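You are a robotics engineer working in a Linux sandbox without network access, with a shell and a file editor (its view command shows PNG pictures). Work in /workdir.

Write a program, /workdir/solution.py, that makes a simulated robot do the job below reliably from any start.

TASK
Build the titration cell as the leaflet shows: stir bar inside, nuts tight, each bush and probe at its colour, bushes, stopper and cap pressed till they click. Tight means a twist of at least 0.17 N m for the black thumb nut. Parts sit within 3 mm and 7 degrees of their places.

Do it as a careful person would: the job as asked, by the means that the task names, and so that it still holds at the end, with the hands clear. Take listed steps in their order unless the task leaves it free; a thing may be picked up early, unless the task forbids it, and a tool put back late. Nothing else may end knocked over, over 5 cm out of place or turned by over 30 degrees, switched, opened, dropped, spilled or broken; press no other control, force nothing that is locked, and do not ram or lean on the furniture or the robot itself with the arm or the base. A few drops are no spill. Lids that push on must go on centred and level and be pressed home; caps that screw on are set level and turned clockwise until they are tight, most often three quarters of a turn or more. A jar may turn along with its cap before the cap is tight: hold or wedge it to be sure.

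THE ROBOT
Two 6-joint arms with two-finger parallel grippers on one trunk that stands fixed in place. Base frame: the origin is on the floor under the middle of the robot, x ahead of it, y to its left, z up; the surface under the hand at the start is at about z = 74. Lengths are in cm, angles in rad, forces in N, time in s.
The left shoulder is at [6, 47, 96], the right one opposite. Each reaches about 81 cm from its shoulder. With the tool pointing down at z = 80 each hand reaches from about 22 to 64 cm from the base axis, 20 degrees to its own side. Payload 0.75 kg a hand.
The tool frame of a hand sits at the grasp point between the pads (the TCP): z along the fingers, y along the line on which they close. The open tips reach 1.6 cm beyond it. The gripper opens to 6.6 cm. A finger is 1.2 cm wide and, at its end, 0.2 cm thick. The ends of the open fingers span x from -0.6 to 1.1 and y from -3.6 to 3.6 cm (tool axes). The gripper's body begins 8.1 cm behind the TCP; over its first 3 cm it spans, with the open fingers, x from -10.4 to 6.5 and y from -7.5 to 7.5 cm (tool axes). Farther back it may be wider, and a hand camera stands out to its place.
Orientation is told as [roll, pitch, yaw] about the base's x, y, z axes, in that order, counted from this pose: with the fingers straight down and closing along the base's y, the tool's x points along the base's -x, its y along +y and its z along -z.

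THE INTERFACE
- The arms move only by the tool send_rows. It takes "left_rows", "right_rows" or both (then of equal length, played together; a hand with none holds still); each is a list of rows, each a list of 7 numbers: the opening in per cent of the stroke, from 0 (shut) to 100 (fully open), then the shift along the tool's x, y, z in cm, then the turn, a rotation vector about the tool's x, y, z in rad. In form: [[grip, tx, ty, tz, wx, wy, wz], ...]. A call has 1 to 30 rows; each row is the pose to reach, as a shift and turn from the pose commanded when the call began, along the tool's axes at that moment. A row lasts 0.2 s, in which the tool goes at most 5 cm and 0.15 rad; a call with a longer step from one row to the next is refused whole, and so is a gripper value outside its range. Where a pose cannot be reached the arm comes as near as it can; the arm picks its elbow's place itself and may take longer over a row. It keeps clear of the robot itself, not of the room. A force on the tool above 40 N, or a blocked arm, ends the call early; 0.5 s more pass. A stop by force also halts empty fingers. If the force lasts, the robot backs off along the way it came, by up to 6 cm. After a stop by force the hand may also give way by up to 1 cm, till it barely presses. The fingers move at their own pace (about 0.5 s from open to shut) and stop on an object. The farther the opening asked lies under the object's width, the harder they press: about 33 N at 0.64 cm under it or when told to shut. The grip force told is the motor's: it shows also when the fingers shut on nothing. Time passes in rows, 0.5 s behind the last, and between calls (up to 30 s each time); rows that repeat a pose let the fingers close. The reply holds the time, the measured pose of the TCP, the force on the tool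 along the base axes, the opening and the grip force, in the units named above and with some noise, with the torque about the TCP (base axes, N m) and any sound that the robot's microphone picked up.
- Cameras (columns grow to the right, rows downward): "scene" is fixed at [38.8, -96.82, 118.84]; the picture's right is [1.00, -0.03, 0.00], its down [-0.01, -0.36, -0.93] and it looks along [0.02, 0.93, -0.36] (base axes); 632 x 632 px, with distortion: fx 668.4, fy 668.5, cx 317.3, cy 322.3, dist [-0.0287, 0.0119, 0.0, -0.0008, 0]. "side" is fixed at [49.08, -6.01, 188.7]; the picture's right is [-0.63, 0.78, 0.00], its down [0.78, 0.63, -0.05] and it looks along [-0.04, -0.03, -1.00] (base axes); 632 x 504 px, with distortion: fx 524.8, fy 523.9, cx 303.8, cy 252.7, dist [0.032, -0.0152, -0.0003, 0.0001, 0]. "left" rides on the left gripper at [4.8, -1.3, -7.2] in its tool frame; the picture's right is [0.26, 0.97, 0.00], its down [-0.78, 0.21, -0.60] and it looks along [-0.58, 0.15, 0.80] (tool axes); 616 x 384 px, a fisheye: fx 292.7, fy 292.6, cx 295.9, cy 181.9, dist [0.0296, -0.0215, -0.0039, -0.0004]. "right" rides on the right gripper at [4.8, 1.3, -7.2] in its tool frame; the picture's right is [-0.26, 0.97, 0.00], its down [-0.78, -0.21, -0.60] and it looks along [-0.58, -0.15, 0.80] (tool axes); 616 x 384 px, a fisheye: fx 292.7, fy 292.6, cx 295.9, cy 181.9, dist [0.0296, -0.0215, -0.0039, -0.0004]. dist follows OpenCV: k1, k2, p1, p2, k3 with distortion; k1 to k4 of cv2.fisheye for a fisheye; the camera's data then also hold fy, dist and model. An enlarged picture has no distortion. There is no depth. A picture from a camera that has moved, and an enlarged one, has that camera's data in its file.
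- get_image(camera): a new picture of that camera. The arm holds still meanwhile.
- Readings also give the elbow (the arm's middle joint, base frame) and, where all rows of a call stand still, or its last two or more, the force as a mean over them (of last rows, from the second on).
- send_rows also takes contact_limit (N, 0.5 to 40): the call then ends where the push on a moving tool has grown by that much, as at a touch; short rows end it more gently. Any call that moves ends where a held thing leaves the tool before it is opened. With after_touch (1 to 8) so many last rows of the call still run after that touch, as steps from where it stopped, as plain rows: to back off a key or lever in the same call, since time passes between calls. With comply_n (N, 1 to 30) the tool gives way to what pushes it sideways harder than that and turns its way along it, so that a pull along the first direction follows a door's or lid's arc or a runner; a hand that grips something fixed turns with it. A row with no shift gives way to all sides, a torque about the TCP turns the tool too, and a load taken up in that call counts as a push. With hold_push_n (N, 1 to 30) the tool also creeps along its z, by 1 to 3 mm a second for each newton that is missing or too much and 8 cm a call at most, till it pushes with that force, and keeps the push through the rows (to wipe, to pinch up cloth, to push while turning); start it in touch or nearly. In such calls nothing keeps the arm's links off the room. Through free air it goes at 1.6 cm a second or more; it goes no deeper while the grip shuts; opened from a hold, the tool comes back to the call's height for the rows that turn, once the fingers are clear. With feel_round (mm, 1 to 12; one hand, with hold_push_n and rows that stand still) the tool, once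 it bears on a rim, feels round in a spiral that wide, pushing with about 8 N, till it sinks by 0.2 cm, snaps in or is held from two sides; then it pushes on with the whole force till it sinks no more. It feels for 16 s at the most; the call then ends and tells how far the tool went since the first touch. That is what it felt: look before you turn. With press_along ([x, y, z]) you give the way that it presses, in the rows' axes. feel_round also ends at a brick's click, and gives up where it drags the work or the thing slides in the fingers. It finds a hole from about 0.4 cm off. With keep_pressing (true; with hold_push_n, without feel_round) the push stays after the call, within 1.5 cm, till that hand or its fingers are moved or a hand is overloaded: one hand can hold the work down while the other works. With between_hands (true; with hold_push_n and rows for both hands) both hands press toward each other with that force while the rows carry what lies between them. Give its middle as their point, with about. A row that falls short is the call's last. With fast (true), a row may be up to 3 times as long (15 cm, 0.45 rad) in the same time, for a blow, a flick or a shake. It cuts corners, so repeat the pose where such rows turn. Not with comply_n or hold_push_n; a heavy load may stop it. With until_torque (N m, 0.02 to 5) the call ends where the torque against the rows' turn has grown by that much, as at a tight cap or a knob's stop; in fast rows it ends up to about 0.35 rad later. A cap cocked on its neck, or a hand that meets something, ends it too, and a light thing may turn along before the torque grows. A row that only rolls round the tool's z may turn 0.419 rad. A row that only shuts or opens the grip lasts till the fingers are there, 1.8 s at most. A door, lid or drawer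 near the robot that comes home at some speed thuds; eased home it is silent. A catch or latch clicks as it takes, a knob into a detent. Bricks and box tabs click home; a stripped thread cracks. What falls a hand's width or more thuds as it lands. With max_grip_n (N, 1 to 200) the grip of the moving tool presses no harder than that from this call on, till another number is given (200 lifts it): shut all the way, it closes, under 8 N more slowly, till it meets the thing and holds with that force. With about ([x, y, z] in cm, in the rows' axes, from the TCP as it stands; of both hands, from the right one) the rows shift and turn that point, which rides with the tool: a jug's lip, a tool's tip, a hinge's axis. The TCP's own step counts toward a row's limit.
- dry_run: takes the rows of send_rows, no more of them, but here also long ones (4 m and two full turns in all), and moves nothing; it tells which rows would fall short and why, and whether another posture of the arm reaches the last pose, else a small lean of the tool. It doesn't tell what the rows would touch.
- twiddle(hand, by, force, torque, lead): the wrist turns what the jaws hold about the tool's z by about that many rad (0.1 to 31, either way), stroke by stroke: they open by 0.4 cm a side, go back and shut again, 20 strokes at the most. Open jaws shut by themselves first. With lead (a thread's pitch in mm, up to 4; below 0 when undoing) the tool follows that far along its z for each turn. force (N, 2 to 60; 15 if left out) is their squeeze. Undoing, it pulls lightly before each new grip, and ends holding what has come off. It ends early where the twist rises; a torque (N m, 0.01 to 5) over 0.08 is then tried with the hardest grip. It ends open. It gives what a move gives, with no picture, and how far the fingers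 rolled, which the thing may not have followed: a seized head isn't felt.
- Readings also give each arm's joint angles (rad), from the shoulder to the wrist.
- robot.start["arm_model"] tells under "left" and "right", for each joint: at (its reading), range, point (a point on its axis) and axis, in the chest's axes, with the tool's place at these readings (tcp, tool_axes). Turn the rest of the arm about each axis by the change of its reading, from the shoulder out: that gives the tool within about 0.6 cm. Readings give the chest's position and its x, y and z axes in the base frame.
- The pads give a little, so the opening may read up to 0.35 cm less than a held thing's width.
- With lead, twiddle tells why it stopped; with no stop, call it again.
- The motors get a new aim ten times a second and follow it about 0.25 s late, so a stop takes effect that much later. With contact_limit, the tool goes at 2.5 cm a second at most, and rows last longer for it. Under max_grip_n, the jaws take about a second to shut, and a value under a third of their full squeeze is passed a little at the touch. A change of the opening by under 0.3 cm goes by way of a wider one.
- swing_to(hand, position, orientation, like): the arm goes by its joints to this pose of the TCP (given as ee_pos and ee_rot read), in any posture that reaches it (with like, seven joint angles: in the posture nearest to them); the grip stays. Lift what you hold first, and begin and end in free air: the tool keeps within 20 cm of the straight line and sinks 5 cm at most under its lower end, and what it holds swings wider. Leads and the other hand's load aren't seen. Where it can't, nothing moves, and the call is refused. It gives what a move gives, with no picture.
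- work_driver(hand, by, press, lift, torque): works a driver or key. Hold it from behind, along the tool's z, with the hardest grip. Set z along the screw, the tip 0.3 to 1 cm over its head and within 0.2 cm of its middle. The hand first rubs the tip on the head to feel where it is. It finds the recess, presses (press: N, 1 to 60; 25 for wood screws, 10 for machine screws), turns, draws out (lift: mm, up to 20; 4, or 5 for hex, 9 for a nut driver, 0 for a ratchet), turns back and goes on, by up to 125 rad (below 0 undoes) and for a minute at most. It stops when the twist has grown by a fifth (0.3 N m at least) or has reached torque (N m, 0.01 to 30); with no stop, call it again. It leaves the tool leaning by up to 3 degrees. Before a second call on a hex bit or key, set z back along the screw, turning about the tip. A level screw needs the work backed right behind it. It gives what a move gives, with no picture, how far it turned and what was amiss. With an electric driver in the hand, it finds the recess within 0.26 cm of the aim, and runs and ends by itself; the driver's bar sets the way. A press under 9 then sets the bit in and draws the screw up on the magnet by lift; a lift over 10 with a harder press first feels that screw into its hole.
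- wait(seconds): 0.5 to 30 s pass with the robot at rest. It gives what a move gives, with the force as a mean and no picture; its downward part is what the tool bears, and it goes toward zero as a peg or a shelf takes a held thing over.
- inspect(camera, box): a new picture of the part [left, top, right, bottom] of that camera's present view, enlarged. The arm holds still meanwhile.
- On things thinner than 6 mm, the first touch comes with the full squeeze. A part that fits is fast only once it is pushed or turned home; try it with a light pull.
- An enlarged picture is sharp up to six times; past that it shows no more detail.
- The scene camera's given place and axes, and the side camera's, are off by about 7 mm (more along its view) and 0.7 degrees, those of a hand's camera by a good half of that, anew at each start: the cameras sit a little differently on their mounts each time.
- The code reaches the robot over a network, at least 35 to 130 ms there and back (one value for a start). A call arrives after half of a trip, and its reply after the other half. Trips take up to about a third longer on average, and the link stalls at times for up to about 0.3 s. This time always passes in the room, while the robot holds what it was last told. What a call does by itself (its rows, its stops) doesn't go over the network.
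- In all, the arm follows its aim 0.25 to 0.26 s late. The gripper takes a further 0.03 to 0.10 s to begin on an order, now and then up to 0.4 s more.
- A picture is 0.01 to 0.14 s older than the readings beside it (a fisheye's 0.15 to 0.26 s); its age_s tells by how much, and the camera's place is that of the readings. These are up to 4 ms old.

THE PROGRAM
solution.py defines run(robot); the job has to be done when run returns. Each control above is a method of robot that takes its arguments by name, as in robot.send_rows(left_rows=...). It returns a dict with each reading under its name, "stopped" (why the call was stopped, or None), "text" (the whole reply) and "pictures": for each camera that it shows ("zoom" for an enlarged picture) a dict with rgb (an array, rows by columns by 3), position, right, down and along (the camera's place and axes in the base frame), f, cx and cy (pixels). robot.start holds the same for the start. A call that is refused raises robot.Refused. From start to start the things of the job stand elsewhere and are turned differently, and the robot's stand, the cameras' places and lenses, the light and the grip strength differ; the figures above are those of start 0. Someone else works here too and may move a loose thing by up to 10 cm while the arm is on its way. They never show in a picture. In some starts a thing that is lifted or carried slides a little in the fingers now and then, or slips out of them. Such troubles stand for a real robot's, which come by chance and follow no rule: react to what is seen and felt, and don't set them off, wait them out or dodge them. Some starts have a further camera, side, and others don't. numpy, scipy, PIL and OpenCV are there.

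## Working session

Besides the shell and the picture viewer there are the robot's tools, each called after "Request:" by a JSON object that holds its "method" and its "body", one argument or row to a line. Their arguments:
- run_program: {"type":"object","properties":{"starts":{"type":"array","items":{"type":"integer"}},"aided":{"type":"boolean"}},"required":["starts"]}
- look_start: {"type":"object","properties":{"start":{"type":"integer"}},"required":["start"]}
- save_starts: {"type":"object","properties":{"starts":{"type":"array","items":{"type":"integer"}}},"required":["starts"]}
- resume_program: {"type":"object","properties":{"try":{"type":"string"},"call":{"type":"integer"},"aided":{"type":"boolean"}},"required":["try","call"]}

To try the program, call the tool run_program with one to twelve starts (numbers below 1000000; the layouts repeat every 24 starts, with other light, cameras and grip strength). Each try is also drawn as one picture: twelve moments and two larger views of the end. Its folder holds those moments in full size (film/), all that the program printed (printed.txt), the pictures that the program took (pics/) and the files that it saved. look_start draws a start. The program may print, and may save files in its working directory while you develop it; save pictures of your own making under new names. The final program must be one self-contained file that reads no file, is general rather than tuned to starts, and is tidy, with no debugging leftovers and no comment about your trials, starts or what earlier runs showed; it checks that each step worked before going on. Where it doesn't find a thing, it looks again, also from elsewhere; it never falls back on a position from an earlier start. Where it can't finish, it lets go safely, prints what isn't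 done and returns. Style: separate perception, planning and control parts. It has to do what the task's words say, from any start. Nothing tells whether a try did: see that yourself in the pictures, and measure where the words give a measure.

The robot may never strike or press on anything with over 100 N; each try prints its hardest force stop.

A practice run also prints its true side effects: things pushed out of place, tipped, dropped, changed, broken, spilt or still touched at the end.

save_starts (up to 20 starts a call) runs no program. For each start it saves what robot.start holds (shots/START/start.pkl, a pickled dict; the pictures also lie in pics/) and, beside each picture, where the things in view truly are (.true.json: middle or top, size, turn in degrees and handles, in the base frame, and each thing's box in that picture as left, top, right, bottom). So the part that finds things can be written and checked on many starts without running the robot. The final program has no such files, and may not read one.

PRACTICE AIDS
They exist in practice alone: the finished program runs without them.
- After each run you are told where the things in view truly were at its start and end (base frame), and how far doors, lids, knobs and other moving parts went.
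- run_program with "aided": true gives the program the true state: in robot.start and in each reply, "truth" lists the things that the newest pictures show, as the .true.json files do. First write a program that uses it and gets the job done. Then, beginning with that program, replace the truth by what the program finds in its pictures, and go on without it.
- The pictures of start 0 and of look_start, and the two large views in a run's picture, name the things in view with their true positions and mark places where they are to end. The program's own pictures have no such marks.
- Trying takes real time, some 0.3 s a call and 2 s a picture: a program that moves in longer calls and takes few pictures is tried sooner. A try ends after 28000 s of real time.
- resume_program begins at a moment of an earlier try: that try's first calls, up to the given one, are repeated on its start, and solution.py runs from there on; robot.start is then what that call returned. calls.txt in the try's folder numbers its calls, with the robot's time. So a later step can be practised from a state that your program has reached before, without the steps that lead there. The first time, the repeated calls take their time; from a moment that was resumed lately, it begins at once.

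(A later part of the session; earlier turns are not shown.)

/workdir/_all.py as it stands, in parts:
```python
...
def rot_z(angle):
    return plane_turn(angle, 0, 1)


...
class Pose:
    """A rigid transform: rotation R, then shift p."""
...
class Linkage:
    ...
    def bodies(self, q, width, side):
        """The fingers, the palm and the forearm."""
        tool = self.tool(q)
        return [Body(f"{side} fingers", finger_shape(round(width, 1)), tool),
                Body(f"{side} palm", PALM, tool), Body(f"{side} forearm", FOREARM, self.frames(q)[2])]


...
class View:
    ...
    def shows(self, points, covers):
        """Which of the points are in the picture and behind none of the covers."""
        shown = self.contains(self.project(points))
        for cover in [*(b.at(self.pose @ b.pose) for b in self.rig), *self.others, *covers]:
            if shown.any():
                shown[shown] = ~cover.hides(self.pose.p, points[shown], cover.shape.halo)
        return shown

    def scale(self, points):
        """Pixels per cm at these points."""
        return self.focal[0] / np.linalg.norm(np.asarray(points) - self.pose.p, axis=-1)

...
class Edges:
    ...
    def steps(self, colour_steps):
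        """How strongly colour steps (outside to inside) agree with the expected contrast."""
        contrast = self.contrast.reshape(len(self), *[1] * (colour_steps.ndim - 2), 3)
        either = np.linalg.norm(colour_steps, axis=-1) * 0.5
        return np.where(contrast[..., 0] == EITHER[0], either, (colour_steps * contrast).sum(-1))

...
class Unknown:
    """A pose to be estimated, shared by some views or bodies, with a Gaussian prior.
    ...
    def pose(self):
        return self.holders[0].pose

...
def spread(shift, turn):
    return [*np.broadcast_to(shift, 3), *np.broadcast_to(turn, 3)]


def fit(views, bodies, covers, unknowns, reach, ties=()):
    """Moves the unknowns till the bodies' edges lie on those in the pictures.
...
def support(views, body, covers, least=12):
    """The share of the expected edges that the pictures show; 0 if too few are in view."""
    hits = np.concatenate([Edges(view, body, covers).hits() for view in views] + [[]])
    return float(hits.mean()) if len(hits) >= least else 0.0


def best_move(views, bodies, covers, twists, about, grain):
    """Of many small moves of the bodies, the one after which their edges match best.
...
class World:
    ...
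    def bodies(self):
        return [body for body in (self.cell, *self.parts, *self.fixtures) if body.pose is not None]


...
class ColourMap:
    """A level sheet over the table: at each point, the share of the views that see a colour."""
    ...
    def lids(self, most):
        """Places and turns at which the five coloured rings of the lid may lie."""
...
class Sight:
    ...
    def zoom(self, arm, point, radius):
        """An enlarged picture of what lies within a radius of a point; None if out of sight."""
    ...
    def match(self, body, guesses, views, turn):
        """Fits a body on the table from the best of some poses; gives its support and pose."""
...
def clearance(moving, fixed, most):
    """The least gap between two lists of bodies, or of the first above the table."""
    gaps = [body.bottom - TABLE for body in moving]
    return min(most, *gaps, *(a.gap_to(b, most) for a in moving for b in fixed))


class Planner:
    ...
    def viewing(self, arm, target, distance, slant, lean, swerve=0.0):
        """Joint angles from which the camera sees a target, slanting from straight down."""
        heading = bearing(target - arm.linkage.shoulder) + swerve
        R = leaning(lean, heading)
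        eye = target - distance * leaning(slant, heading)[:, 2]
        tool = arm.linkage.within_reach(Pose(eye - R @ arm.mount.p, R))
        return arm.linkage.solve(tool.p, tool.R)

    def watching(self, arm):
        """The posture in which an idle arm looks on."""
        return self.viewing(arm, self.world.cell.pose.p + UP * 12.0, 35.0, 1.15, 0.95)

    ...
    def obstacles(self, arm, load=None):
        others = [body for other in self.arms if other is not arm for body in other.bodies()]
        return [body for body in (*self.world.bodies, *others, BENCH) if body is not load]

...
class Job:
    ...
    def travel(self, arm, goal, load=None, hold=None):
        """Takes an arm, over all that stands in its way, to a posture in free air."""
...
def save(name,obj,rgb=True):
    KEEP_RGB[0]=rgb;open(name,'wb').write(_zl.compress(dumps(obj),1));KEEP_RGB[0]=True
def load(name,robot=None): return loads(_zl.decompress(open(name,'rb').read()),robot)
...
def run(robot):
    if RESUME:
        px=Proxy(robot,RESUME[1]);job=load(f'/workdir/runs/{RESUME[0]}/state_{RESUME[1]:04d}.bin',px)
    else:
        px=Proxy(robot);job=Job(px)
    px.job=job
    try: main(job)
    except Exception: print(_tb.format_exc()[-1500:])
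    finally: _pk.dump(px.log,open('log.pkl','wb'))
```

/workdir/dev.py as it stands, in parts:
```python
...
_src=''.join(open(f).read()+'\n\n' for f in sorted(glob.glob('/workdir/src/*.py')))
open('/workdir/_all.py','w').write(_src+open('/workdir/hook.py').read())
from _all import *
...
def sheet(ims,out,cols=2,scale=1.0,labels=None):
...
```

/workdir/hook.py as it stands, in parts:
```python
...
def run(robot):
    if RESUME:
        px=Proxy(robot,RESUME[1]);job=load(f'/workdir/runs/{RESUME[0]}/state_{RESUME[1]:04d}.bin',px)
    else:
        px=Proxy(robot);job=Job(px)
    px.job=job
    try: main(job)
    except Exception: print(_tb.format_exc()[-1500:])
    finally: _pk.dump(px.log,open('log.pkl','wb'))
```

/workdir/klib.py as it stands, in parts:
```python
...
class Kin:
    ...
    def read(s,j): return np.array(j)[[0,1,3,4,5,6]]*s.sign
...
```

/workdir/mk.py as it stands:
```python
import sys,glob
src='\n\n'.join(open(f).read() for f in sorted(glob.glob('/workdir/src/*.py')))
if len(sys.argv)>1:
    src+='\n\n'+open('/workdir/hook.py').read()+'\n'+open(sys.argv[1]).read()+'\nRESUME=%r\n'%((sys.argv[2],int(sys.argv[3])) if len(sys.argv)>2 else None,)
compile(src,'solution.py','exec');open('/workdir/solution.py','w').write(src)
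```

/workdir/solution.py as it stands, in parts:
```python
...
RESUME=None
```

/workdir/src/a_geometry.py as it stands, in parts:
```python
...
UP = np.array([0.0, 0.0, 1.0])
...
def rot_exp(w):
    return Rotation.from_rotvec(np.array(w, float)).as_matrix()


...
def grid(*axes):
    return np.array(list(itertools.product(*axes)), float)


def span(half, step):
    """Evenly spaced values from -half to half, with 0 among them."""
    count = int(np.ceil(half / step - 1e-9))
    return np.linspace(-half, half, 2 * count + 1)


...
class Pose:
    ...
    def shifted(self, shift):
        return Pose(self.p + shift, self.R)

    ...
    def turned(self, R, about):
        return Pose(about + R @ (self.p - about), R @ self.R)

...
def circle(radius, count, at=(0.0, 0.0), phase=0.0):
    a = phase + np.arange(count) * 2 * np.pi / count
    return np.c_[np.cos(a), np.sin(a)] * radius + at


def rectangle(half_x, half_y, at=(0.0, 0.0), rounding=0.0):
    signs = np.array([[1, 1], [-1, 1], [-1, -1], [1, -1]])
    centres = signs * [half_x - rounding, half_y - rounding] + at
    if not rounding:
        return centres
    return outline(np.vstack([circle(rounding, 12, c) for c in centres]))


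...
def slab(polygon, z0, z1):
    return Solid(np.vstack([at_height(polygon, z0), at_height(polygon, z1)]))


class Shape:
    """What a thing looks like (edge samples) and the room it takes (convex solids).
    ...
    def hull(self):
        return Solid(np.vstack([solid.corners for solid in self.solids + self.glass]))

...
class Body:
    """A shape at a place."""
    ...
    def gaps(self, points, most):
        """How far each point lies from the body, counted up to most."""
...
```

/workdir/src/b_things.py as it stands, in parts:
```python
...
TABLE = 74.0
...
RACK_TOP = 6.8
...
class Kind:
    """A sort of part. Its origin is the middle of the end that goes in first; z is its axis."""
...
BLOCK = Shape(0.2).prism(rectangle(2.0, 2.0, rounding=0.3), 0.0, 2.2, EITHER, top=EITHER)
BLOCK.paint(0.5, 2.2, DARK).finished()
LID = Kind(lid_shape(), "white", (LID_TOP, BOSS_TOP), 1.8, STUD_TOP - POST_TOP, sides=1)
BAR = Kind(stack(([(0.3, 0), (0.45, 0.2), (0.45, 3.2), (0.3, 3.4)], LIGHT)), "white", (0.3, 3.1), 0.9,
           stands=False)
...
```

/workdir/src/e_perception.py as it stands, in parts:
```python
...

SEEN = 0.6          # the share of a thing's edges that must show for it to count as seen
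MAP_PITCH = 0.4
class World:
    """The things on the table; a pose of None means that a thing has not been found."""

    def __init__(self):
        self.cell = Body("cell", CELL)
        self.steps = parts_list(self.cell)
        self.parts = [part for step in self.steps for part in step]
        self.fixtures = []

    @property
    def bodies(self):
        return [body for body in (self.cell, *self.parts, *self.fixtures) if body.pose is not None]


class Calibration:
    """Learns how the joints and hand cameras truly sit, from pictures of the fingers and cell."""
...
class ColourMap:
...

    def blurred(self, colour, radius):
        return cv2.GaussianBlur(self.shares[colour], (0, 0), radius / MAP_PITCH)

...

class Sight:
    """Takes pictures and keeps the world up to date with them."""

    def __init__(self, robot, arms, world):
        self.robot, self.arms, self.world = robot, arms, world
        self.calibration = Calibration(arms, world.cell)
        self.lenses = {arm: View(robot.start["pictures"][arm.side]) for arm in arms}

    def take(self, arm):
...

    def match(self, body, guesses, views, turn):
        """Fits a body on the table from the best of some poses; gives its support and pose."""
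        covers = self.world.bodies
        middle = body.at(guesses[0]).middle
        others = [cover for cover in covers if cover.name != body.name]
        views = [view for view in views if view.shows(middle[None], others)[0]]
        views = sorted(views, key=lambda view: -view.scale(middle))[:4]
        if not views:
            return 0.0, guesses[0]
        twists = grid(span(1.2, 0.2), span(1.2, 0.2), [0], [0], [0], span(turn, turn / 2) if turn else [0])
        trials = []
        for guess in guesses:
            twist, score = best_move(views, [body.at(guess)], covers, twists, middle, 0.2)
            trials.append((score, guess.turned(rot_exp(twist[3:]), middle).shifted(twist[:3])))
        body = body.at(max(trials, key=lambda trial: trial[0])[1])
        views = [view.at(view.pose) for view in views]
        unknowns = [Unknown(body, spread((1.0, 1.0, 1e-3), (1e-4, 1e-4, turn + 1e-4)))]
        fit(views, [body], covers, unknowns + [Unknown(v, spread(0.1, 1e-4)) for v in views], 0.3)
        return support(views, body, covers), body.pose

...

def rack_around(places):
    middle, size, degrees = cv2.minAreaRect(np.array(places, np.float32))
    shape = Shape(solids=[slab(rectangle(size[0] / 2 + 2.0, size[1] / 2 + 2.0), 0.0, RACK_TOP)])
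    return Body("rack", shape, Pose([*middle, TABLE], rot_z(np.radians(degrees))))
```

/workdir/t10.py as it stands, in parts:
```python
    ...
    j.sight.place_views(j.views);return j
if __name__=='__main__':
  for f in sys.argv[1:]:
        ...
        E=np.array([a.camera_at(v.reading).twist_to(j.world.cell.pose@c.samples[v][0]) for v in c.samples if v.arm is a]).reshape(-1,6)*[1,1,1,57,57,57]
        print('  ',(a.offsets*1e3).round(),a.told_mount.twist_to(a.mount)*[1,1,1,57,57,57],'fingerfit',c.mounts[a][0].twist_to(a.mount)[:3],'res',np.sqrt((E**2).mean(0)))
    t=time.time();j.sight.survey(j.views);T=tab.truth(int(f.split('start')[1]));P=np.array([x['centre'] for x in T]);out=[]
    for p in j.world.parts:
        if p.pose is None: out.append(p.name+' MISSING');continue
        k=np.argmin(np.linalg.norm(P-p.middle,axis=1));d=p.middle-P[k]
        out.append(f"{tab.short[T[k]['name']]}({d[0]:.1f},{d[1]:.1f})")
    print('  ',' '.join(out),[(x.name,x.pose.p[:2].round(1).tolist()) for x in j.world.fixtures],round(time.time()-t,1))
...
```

View /workdir/v/a.png

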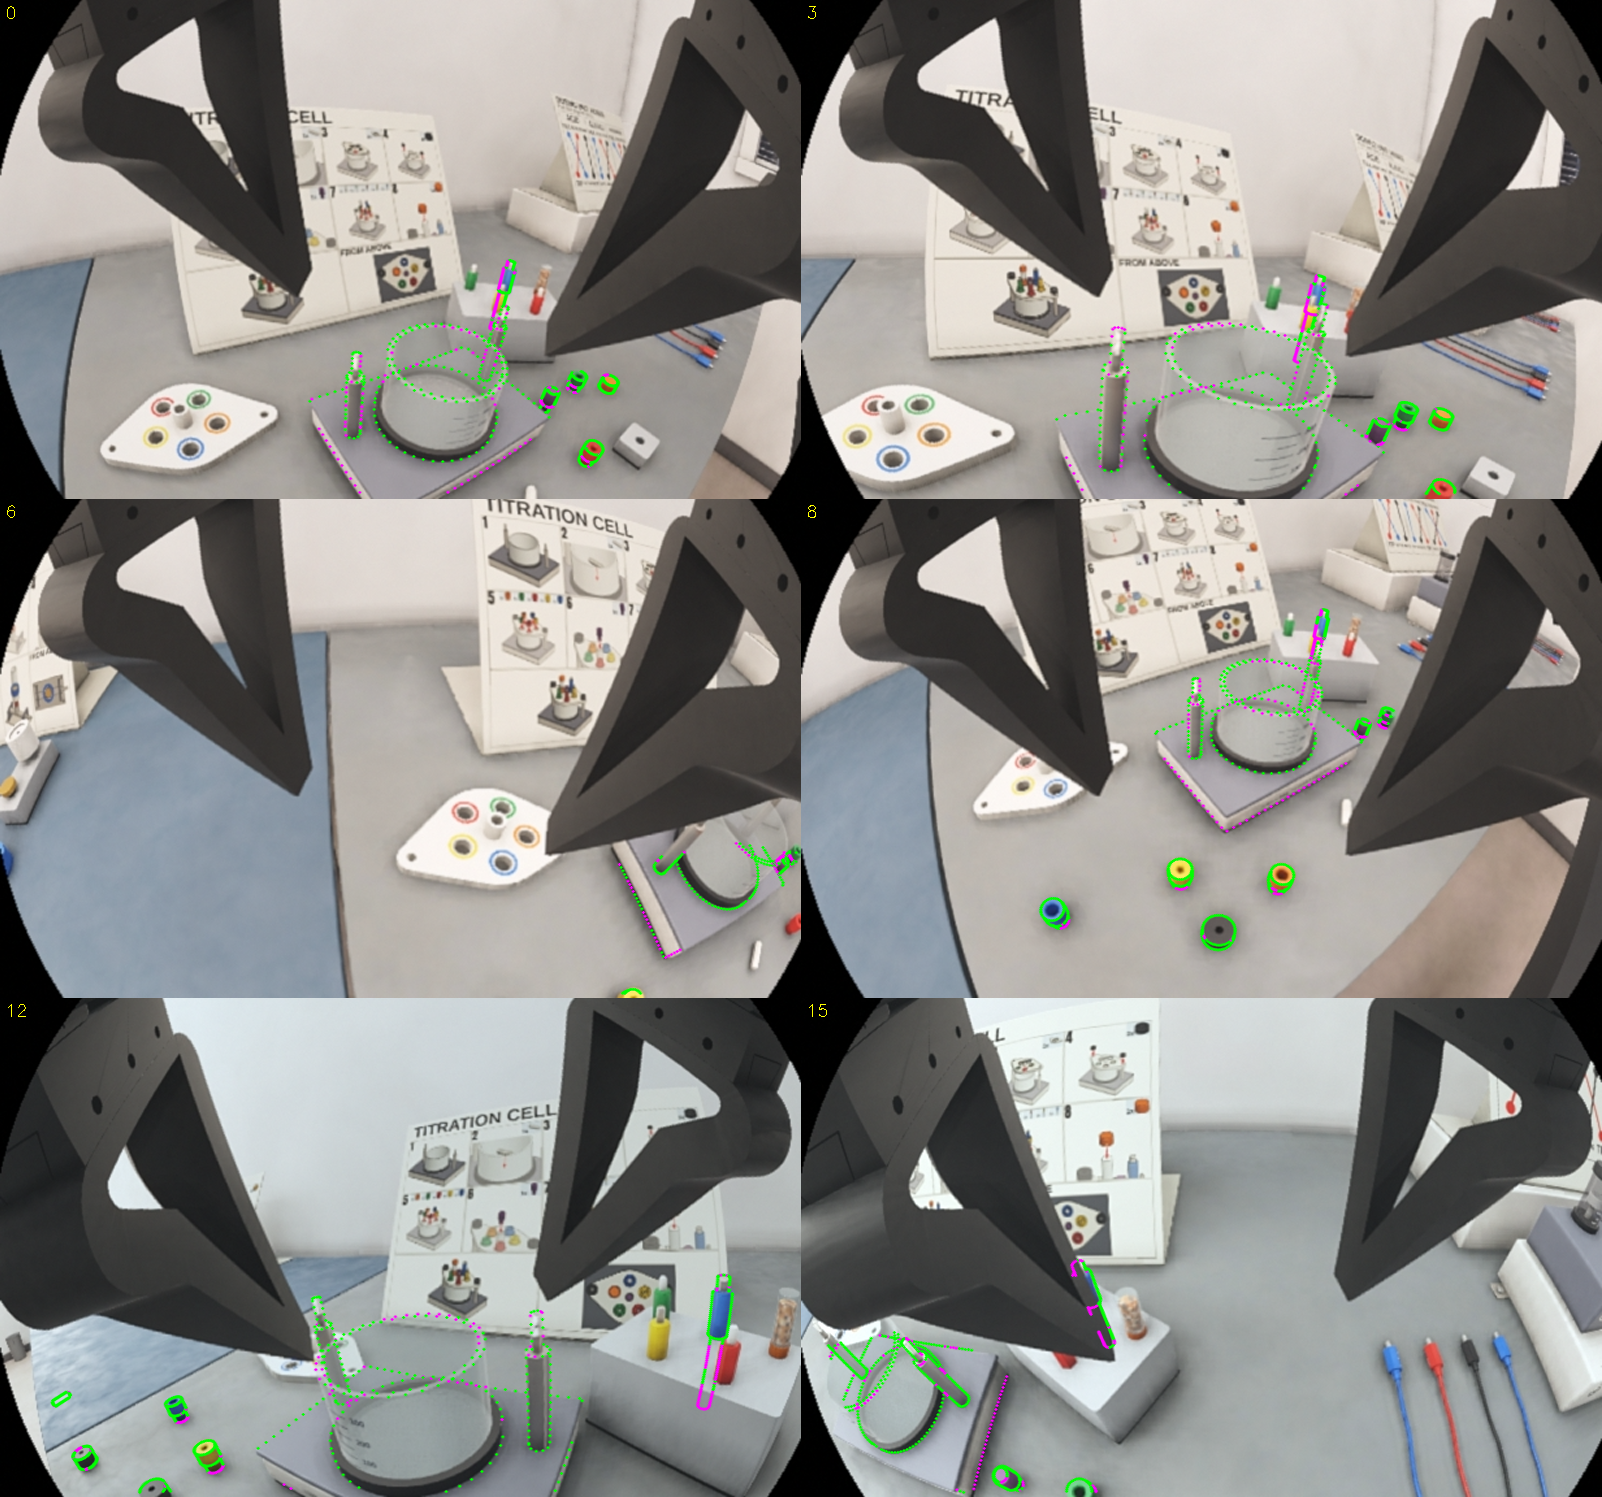

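```bash
cd /workdir; export OMP_NUM_THREADS=1; cat > t12.py <<'E'
from dev import *
import time
COL=dict(red=(255,0,0),orange=(255,140,0),yellow=(255,255,0),green=(0,255,0),blue=(0,90,255),purple=(255,0,255))
ims=[]
for f in sys.argv[1:]:
    j=load(f'v/{f}.bin');t=time.time()
    for v in j.views: v.masks
    print(time.time()-t);t=time.time()
    m=ColourMap(j.views,[j.world.cell],j.world.cell.pose.p+[-2,0,0],(26,50),1.0);print(time.time()-t)
    a=np.clip(sum(m.shares[c][...,None]*np.array(k) for c,k in COL.items())*1.5,0,255)
    b=np.clip(128+128*(m.shares['white']-m.shares['black']),0,255)[...,None]*np.ones(3)
    ims+=[cv2.resize(x.astype(np.uint8)[::-1,::-1],None,fx=2.6,fy=2.6) for x in(a,b)]
    L=m.lids(3);lid=j.world.steps[1][0];print(L,[j.sight.match(lid,[Pose([*at,74],rot_z(y))],j.views,0.1)[0] for at,y in L])
sheet(ims,'v/a.png',2)
E
python3 t12.py 009_start2 009_start18 009_start0
```

```text
1.475278615951538
0.514585018157959
[(array([ 73.52, -34.48]), np.float64(4.581489286485115)), (array([ 69.12, -31.68]), np.float64(4.319689898685966)), (array([ 44.72, -24.88]), np.float64(3.926990816987241))] [0.08660785886126704, 0.0972644376899696, 0.05233380480905234]
1.3388521671295166
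0.5041508674621582
[(array([ 54.12, -54.08]), np.float64(3.4033920413889427)), (array([ 46.52, -56.88]), np.float64(0.5235987755982988)), (array([ 50.12, -57.28]), np.float64(1.4398966328953218))] [0.09283387622149837, 0.10391459074733096, 0.06918238993710692]
1.1988329887390137
0.49479031562805176
[(array([ 57.3 , -41.14]), np.float64(4.057890510886816)), (array([ 52.1 , -46.74]), np.float64(0.1308996938995747)), (array([ 54.5 , -46.74]), np.float64(0.5235987755982988))] [0.09237228831350595, 0.14020771513353117, 0.11287988422575977]
```

View /workdir/v/a.png

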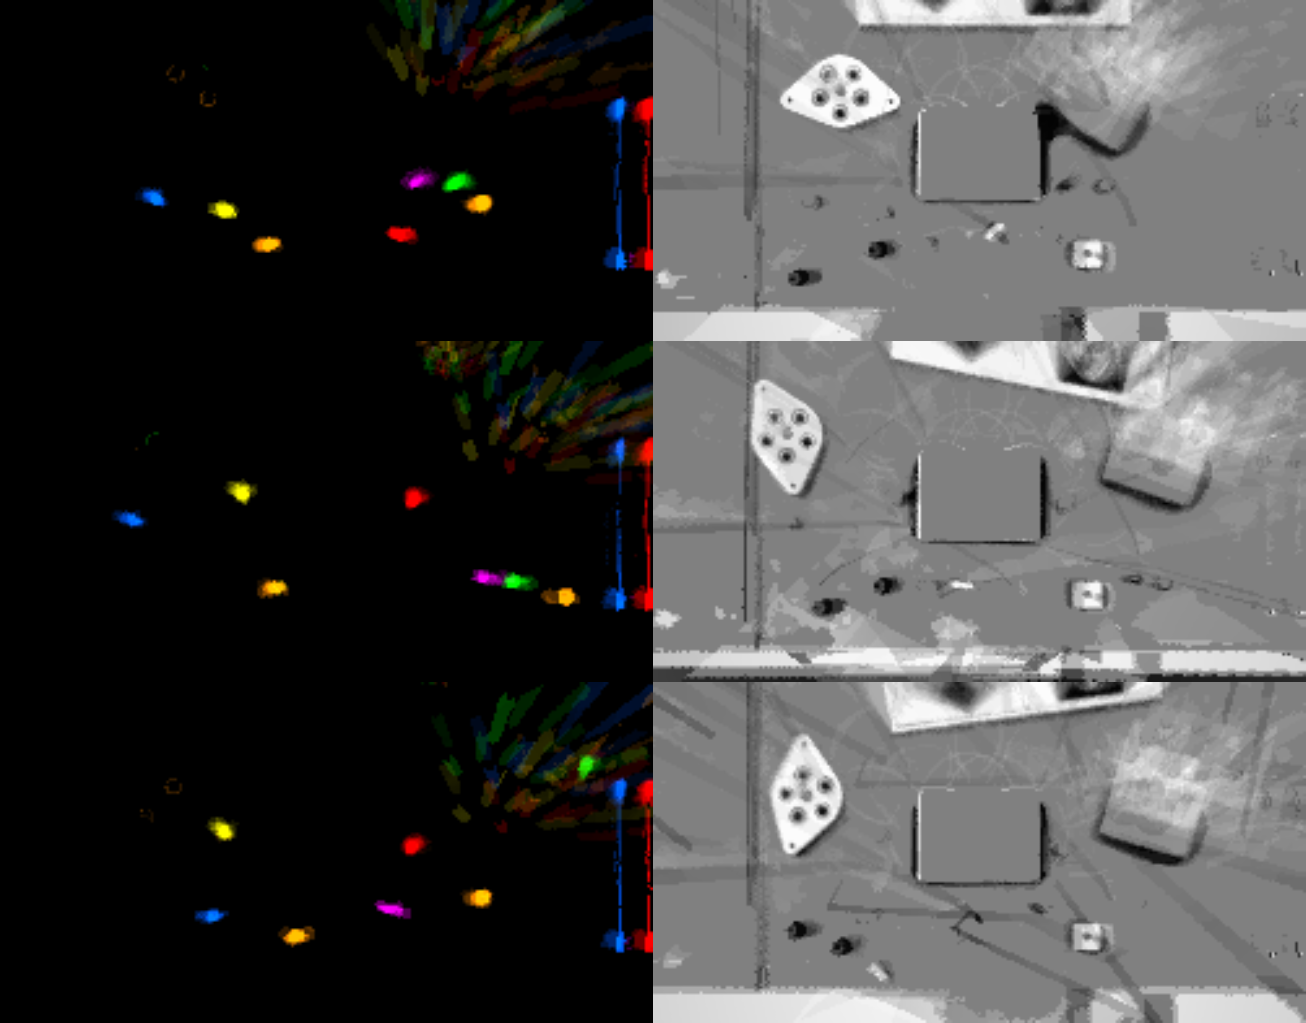

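```bash
cd /workdir; export OMP_NUM_THREADS=1; python3 - <<'E'
s=open('src/e_perception.py').read()
a=s.index('    def blurred(self, colour');b=s.index('class Sight:')
s=s[:a]+'''    def patches(self, colour, footprint, yaws, most):
        """Where, and how turned, patches of a colour with this outline lie: (merit, place, yaw)."""
        half = int(np.abs(footprint).max() * 1.42 / MAP_PITCH) + 4
        cells = grid(*[np.arange(-half, half + 1) * MAP_PITCH] * 2)
        planes = ConvexHull(footprint).equations
        merits = []
        for yaw in yaws:
            outside = (cells @ rot_z(yaw)[:2, :2] @ planes[:, :2].T + planes[:, 2]).max(1)
            inner, ring = outside < 0.05, np.abs(outside - 1.0) < 0.6
            kernel = (inner / inner.sum() - ring / ring.sum()).reshape(2 * half + 1, -1)
            merits.append(cv2.filter2D(self.shares[colour], -1, kernel))
        merit, turn = np.max(merits, 0), np.argmax(merits, 0)
        peaks = np.argwhere((merit >= cv2.dilate(merit, np.ones((9, 9)))) & (merit > 0.08))
        found = [(merit[i, j], np.array([self.axes[0][i], self.axes[1][j], TABLE]), yaws[turn[i, j]])
                 for i, j in peaks]
        return sorted(found, key=lambda patch: -patch[0])[:most]


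'''+s[b:]
a=s.index('    def match(');b=s.index('def rack_around')
s=s[:a]+'''    def match(self, body, guesses, views, turn, covers):
        """Fits a body on the table from the best of some poses; gives its support and pose."""
        middle = body.at(guesses[0])
        top = middle.middle * [1, 1, 0] + UP * (middle.top - 0.5)
        covers = [cover for cover in covers if cover.name != body.name]
        views = sorted(views, key=lambda view: -view.scale(top))
        views = list(itertools.islice((v for v in views if v.shows(top[None], covers)[0]), 4))
        if not views:
            return 0.0, guesses[0]
        twists = grid(span(1.2, 0.2), span(1.2, 0.2), [0], [0], [0], {-turn, 0.0, turn})
        trials = []
        for guess in guesses:
            twist, score = best_move(views, [body.at(guess)], covers, twists, top, 0.2)
            trials.append((score, guess.turned(rot_exp(twist[3:]), top).shifted(twist[:3])))
        body = body.at(max(trials, key=lambda trial: trial[0])[1])
        views = [view.at(view.pose) for view in views]
        unknowns = [Unknown(body, spread((1.0, 1.0, 1e-3), (1e-4, 1e-4, 2 * turn + 1e-4)))]
        fit(views, [body], covers, unknowns + [Unknown(v, spread(0.1, 1e-4)) for v in views], 0.3)
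        return support(views, body, covers, 30), body.pose

    def candidates(self, part, rest, sheet):
        """What may be a part in one of its ways to rest: (merit, poses, slack in yaw, covers)."""
        kind = part.kind
        resting = kind.rests[rest].shifted(-kind.rests[rest](kind.mark) * [1, 1, 0])
        height = {"racked": RACK_TOP + 1.2, "upright": 1.0}.get(rest, 0.6)
        corners = resting(kind.shape.hull.corners)[:, :2]
        if kind is LID:
            yaws, headings, slack = np.arange(36) * np.pi / 18, [0.0, np.pi], 0.08
        elif kind is BAR:
            yaws, headings, slack = np.arange(12) * np.pi / 12, [0.0], 0.2
        else:
            corners, yaws = circle(kind.width / 2, 12), [0.0]
            headings, slack = (np.arange(8) * np.pi / 4, 0.26) if rest == "lying" else ([0.0], 0.0)
        return [(merit, [Pose(at, rot_z(yaw + heading)) @ resting for heading in headings], slack,
                 [Body("socket", SOCKET, Pose(at))] if rest == "racked" else [])
                for merit, at, yaw in sheet(height).patches(kind.colour, corners, yaws, 5)]

    def search(self, parts, views, middle, half, upset=False):
        """Looks for parts within half of a middle; upset ones may rest in any way."""
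        world = self.world
        sheet = lru_cache(lambda height: ColourMap(views, world.bodies, middle, half, height))
        for part in parts:
            found = []
            for rest in list(part.kind.rests)[:None if upset else 1]:
                for merit, guesses, slack, covers in self.candidates(part, rest, sheet):
                    mark = guesses[0](part.kind.mark)[None]
                    free = all(body.gaps(mark, 1.0)[0] > 0.0 for body in world.bodies)
                    if free and all(share < SURE or merit > 0.7 * best for share, best, _ in found):
                        share, pose = self.match(part, guesses, views, slack, world.bodies + covers)
                        found += [(share, merit, pose)] * (share > SEEN)
            if found:
                part.pose = max(found, key=lambda f: f[0] + 0.3 * f[1])[2]

    def survey(self, views):
        """Finds the parts not yet found, and what else stands among them."""
        world = self.world
        middle, half = world.cell.pose.p + [-2.0, -4.0, 0.0], (25.0, 42.0)
        missing = [part for part in world.parts if part.pose is None]
        probes = [part for part in world.parts if "racked" in part.kind.rests]
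        self.search([part for part in missing if part in probes], views, middle, half)
        racked = [probe.pose.p[:2] for probe in probes if probe.pose is not None]
        world.fixtures = [rack_around(racked)] if racked else []
        missing.sort(key=lambda part: -part.kind.shape.hull.radius)
        self.search([part for part in missing if part not in probes], views, middle, half)
        block = Body("block", BLOCK)
        sheet = ColourMap(views, world.bodies, middle, half, 2.2)
        for _, at, yaw in sheet.patches("white", rectangle(2.0, 2.0), np.arange(6) * np.pi / 12, 3):
            share, block.pose = self.match(block, [Pose(at, rot_z(yaw))], views, 0.12, world.bodies)
            if share > SEEN:
                world.fixtures.append(block)
                break


'''+s[b:]
s=s.replace('''SEEN = 0.6          # the share of a thing's edges that must show for it to count as seen''','''SEEN, SURE = 0.6, 0.8   # shares of a thing's edges that must show for it to count as found''')
open('src/e_perception.py','w').write(s)
s=open('src/b_things.py').read()
s=s.replace('''LID = Kind(''','''SOCKET = Shape(solids=[slab(circle(2.5, 8), 0.0, RACK_TOP)])
LID = Kind(''')
open('src/b_things.py','w').write(s)
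s=open('src/a_geometry.py').read()
s=s.replace('''    @property
    def bottom(self):''','''    @property
    def top(self):
        return self.pose(self.shape.hull.corners)[:, 2].max()

    @property
    def bottom(self):''')
open('src/a_geometry.py','w').write(s)
s=open('t10.py').read()
s=s.replace('''        print('  ',(a.offsets''','''        if 0: print('  ',(a.offsets''').replace('''({d[0]:.1f},{d[1]:.1f})")''','''({d[0]:.1f},{d[1]:.1f}|{SH[p.name]:.2f})")''').replace("if __name__","""SH={};_m=Sight.match
def match(s,b,*a):
    r=_m(s,b,*a);SH[b.name]=max(SH.get(b.name,0),r[0]);return r
Sight.match=match
if __name__""").replace("t=time.time();j.sight.survey","SH.clear();t=time.time();j.sight.survey").replace("' MISSING'","f' MISSING {SH.get(p.name)}'")
open('t10.py','w').write(s)
E
python3 t10.py 009_start0 009_start1 009_start2 > a.log & python3 t10.py 009_start15 009_start18 009_start22; wait; cat a.log
```

```text
009_start0 cell [48.1   0.06 74.  ] -0.004 [8, 8] 7.2
   bar(0.0,0.1|0.62) lid(-0.0,0.0|0.74) nut(0.0,-0.1|0.94) nut(0.1,0.0|0.91) Bb(0.1,0.1|0.86) Bo(-0.0,0.1|0.77) Bg(-0.1,0.1|0.79) Br(0.1,0.1|0.91) By(0.1,0.0|0.88) stop(0.1,0.2|0.67) Pb(0.1,0.1|0.87) Py(-0.0,0.1|0.92) Pg(0.0,0.1|1.00) Pr(-0.1,0.1|0.69) orange probe MISSING 0.39705882352941174 cap(0.1,0.1|0.81) [('rack', [51.4, -25.2]), ('block', [33.0, -16.8])] 10.9
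009_start1 cell [58.08 -4.86 74.  ] -0.0 [7, 8] 6.6
   bar(0.2,0.2|0.64) lid(-0.1,0.2|0.86) nut(-0.0,0.2|0.95) nut(-0.1,0.2|0.85) Bb(-0.0,0.2|0.85) Bo(0.0,0.2|0.90) Bg(0.0,0.1|0.79) Br(0.0,0.2|0.87) By(0.0,0.2|0.89) stopper MISSING 0.5892857142857143 Pb(0.2,0.2|0.91) Py(0.0,0.2|0.85) Pg(0.0,0.2|0.93) red probe MISSING 0.5653846153846154 Po(0.0,0.2|0.84) cap(0.1,0.2|0.72) [('rack', [65.8, -21.4]), ('block', [43.0, -21.6])] 8.9
009_start2 cell [53.12 -5.28 74.  ] -0.004 [8, 8] 7.9
   bar(0.0,-0.2|0.76) lid(0.1,-0.3|0.84) nut(0.2,-0.1|0.93) nut(0.1,-0.1|0.90) Bb(0.2,-0.2|0.83) Bo(0.1,-0.1|0.89) Bg(0.0,-0.2|0.83) Br(0.1,-0.3|0.84) By(0.2,-0.2|0.90) stop(0.0,-0.3|0.79) Pb(0.2,-0.3|0.85) Py(0.1,-0.2|0.93) Pg(0.1,-0.2|0.93) Pr(0.0,-0.2|0.75) Po(-0.0,-0.2|0.85) cap(0.1,-0.3|0.75) [('rack', [61.1, -23.2]), ('block', [38.0, -22.2])] 9.8Traceback (most recent call last):
  File "/workdir/t10.py", line 1, in <module>
    from dev import *
  File "/workdir/dev.py", line 8, in <module>
    np.set_printoptions(precision=2,suppress=True,linewidth=220)
    ^^
NameError: name 'np' is not defined. Did you mean: 'ns'?
```

```bash
cd /workdir; export OMP_NUM_THREADS=1; python3 - <<'E'
s=open('dev.py').read()
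s=s.replace("open('/workdir/_all.py','w').write(_src+open('/workdir/hook.py').read())","open(f'/workdir/_all{os.getpid()}.tmp','w').write(_src+open('/workdir/hook.py').read());os.replace(f'/workdir/_all{os.getpid()}.tmp','/workdir/_all.py')")
open('dev.py','w').write(s)
s=open('hook.py').read()
s=s.replace("job=load(f'/workdir/runs/{RESUME[0]}/state_{RESUME[1]:04d}.bin',px)","job=load(globals().get('STATE') or f'/workdir/runs/{RESUME[0]}/state_{RESUME[1]:04d}.bin',px)")
open('hook.py','w').write(s)
E
cat > x/closeups.py <<'E'
STATE='/workdir/v/009_start2.bin'
def main(job):
    P={p.name:p for p in job.world.parts};V=[];pl=job.planner;job.views=None;job.sight.calibration=None
    for arm,names in zip(job.arms,(['lid','left thumb nut','yellow bush'],['stir bar','stopper','cap','red probe','orange probe','yellow probe','green probe','blue probe'])):
        for n in names:
            p=P[n];t=p.middle if 'probe' not in n else p.pose(p.kind.mark)
            for slant,lean,sw in ((1.15,0.9,0),(0.35,0.1,0.0)):
                for d in (13,15,18,22,26):
                    q=pl.viewing(arm,t,d,slant,lean,sw)
                    if clearance(arm.linkage.bodies(q,6.6,arm.side),pl.obstacles(arm),2.0)>=2.0: break
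                job.travel(arm,q)
                V.append((n,job.sight.zoom(arm,t,9.5 if n=='lid' else 2.6)))
                if n=='lid':
                    for at in ([1.4,7.8,1],[1.4,-7.8,1],[3.3,0,1],[0,0,2.5]): V.append((n,job.sight.zoom(arm,p.pose(at),1.8)))
        job.travel(arm,pl.watching(arm))
    save('close.bin',(job,V))
E
python3 mk.py x/closeups.py 009_start2 60;  python3 t10.py 009_start15 009_start18 009_start22
```

```text
009_start15 cell [48.06  9.62 74.  ] -0.01 [6, 9] 8.3
   bar(0.2,-0.3|0.70) lid(0.2,-0.5|0.78) nut(0.2,-0.2|0.84) nut(0.3,-0.1|0.83) Bb(0.3,-0.4|0.91) Bo(0.0,-0.2|0.80) Bg(-0.3,-0.4|0.81) Br(-0.1,-0.3|0.86) By(0.3,-0.2|0.88) stop(-0.2,-0.2|0.64) Pb(-0.1,-0.4|0.90) Py(0.0,-0.4|0.93) Pg(-0.0,-0.5|0.98) Pr(-0.2,-0.4|0.61) Po(-0.2,-0.5|0.85) cap(-0.2,-0.2|0.83) [('rack', [56.9, -8.5]), ('block', [32.8, -7.1])] 10.2
009_start18 cell [ 42.52 -10.08  74.  ] -0.006 [8, 8] 7.6
   bar(-0.5,-0.2|0.75) lid(-0.4,-0.1|0.87) nut(-0.4,0.0|0.92) nut(-0.3,0.0|0.84) Bb(-0.4,-0.0|0.84) Bo(-0.4,0.0|0.89) Bg(-0.7,-0.1|0.81) Br(-0.6,-0.1|0.87) By(-0.5,-0.1|0.90) stop(-0.6,-0.2|0.74) Pb(-0.7,-0.1|0.87) Py(-0.7,-0.1|0.91) Pg(-0.6,-0.1|0.84) Pr(-0.6,-0.0|0.72) Po(-0.6,-0.2|0.86) cap(-0.6,-0.1|0.83) [('rack', [47.4, -37.2]), ('block', [27.5, -27.1])] 8.9
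009_start22 cell [47.77  0.05 74.  ] -0.002 [7, 8] 7.0
   bar(-0.1,0.1|0.77) lid(-0.3,0.0|0.78) nut(-0.2,0.1|0.82) nut(-0.3,0.0|0.78) Bb(-0.3,0.1|0.91) Bo(-0.2,0.1|0.68) Bg(-0.2,0.1|0.82) Br(-0.3,0.1|0.90) By(-0.2,0.1|0.88) stop(-0.3,0.1|0.71) Pb(-0.2,0.1|0.95) Py(-0.2,0.1|0.91) Pg(-0.2,0.1|0.98) Pr(-0.3,0.1|0.65) Po(-0.2,0.1|0.88) cap(-0.2,0.0|0.86) [('rack', [52.7, -24.5]), ('block', [32.7, -17.0])] 10.4
```

Request:
{"method": "resume_program", "body": {
  "try": "009_start2",
  "call": 60
}}

```text
start 2: the program ran to its end; ended at 70 s after 0 calls; force stops 0; side effects: none; picture: runs/010_start2/film.png
truly, at the start (base frame, cm): long stir bar middle [41.6, -7.5, 74.5], turned -49.0 degrees; cell lid middle [63.1, 16.3, 75.5], turned 89.0 degrees; blue electrode middle [63.1, -24.2, 79.8], turned -122.0 degrees; yellow temperature probe middle [60.2, -19.5, 79.4], turned -122.0 degrees; red dosing tip middle [57.5, -23.7, 79.6], turned -122.0 degrees; green gas frit middle [65.7, -20.0, 79.4], turned -122.0 degrees; orange drying tube middle [60.5, -28.5, 81.3], turned -122.0 degrees; black thumb nut middle [34.4, 22.6, 74.7], turned 132.0 degrees; black thumb nut middle [38.7, 10.5, 74.7], turned 145.0 degrees; blue port bush middle [46.5, 21.1, 75.1], turned 108.0 degrees; yellow port bush middle [44.6, 10.4, 75.1], turned 136.0 degrees; red port bush middle [41.1, -16.2, 75.1], turned -6.0 degrees; green port bush middle [49.0, -24.7, 75.1], turned -84.0 degrees; orange port bush middle [39.6, 3.6, 75.1], turned 149.0 degrees; orange drying tube cap middle [46.1, -29.0, 74.6], turned 64.0 degrees; purple stopper middle [48.9, -18.4, 75.5], turned 54.0 degrees
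truly, at the end (base frame, cm): long stir bar middle [41.6, -7.5, 74.5], turned -49.0 degrees; cell lid middle [63.1, 16.3, 75.5], turned 89.0 degrees; blue electrode middle [63.1, -24.2, 79.8], turned -122.0 degrees; yellow temperature probe middle [60.2, -19.5, 79.4], turned -122.0 degrees; red dosing tip middle [57.5, -23.7, 79.6], turned -122.0 degrees; green gas frit middle [65.7, -20.0, 79.4], turned -122.0 degrees; orange drying tube middle [60.5, -28.5, 81.3], turned -122.0 degrees; black thumb nut middle [34.4, 22.6, 74.7], turned 132.0 degrees; black thumb nut middle [38.7, 10.5, 74.7], turned 145.0 degrees; blue port bush middle [46.5, 21.1, 75.1], turned 108.0 degrees; yellow port bush middle [44.6, 10.4, 75.1], turned 136.0 degrees; red port bush middle [41.1, -16.2, 75.1], turned -6.0 degrees; green port bush middle [49.0, -24.7, 75.1], turned -84.0 degrees; orange port bush middle [39.6, 3.6, 75.1], turned 149.0 degrees; orange drying tube cap middle [46.1, -29.0, 74.6], turned 64.0 degrees; purple stopper middle [48.9, -18.4, 75.5], turned 54.0 degrees
Traceback (most recent call last):
  File "solution.py", line 1419, in swing
    reply = self.robot.swing_to(
            ^^^^^^^^^^^^^^^^^^^
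AttributeError: 'NoneType' object has no attribute 'swing_to'

During handling of the above exception, another exception occurred:

Traceback (most recent call last):
  File "solution.py", line 1559, in run
    try: main(job)
         ~~~~^^^^^
  File "solution.py", line 1573, in main
    job.travel(arm,q)
    ~~~~~~~~~~^^^^^^^
  File "solution.py", line 1470, in travel
    if arm.swing(over):
       ~~~~~~~~~^^^^^^
  File "solution.py", line 1423, in swing
    except self.robot.Refused:
           ^^^^^^^^^^^^^^^^^^
AttributeError: 'NoneType' object has no attribute 'Refused'
```

```bash
cd /workdir; sed -i 's/^    px.job=job$/    px.job=job\n    for o in (job,job.sight,*job.arms): o.robot=px/' hook.py; python3 mk.py x/closeups.py 009_start2 60
```

```text
(no output)
```

Request:
{"method": "resume_program", "body": {
  "try": "009_start2",
  "call": 60
}}

```text
start 2: the program ran to its end; ended at 202 s after 98 calls; force stops 0; side effects: none; picture: runs/011_start2/film.png
truly, at the start (base frame, cm): long stir bar middle [41.6, -7.5, 74.5], turned -49.0 degrees; cell lid middle [63.1, 16.3, 75.5], turned 89.0 degrees; blue electrode middle [63.1, -24.2, 79.8], turned -122.0 degrees; yellow temperature probe middle [60.2, -19.5, 79.4], turned -122.0 degrees; red dosing tip middle [57.5, -23.7, 79.6], turned -122.0 degrees; green gas frit middle [65.7, -20.0, 79.4], turned -122.0 degrees; orange drying tube middle [60.5, -28.5, 81.3], turned -122.0 degrees; black thumb nut middle [34.4, 22.6, 74.7], turned 132.0 degrees; black thumb nut middle [38.7, 10.5, 74.7], turned 145.0 degrees; blue port bush middle [46.5, 21.1, 75.1], turned 108.0 degrees; yellow port bush middle [44.6, 10.4, 75.1], turned 136.0 degrees; red port bush middle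 [41.1, -16.2, 75.1], turned -6.0 degrees; green port bush middle [49.0, -24.7, 75.1], turned -84.0 degrees; orange port bush middle [39.6, 3.6, 75.1], turned 149.0 degrees; orange drying tube cap middle [46.1, -29.0, 74.6], turned 64.0 degrees; purple stopper middle [48.9, -18.4, 75.5], turned 54.0 degrees
truly, at the end (base frame, cm): long stir bar middle [41.6, -7.5, 74.5], turned -49.0 degrees; cell lid middle [63.1, 16.3, 75.5], turned 89.0 degrees; blue electrode middle [63.1, -24.2, 79.8], turned -122.0 degrees; yellow temperature probe middle [60.2, -19.5, 79.4], turned -122.0 degrees; red dosing tip middle [57.5, -23.7, 79.6], turned -122.0 degrees; green gas frit middle [65.7, -20.0, 79.4], turned -122.0 degrees; orange drying tube middle [60.5, -28.5, 81.3], turned -122.0 degrees; black thumb nut middle [34.4, 22.6, 74.7], turned 132.0 degrees; black thumb nut middle [38.7, 10.5, 74.7], turned 145.0 degrees; blue port bush middle [46.5, 21.1, 75.1], turned 108.0 degrees; yellow port bush middle [44.6, 10.4, 75.1], turned 136.0 degrees; red port bush middle [41.1, -16.2, 75.1], turned -6.0 degrees; green port bush middle [49.0, -24.7, 75.1], turned -84.0 degrees; orange port bush middle [39.6, 3.6, 75.1], turned 149.0 degrees; orange drying tube cap middle [46.1, -29.0, 74.6], turned 64.0 degrees; purple stopper middle [48.9, -18.4, 75.5], turned 54.0 degrees
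```

```bash
cd /workdir; export OMP_NUM_THREADS=1; cat > t13.py <<'E'
from dev import *
j,V=load(sorted(glob.glob('runs/*/close.bin'))[-1]);V=[(n,v) for n,v in V if v]
sheet([cv2.resize(v.rgb,(300,300),interpolation=cv2.INTER_AREA)[::-1,::-1] for n,v in V],'v/a.png',6,1,[f'{k} {n}' for k,(n,v) in enumerate(V)]);print(V[0][1].rgb.shape)
E
python3 t13.py
```

```text
(616, 616, 3)
```

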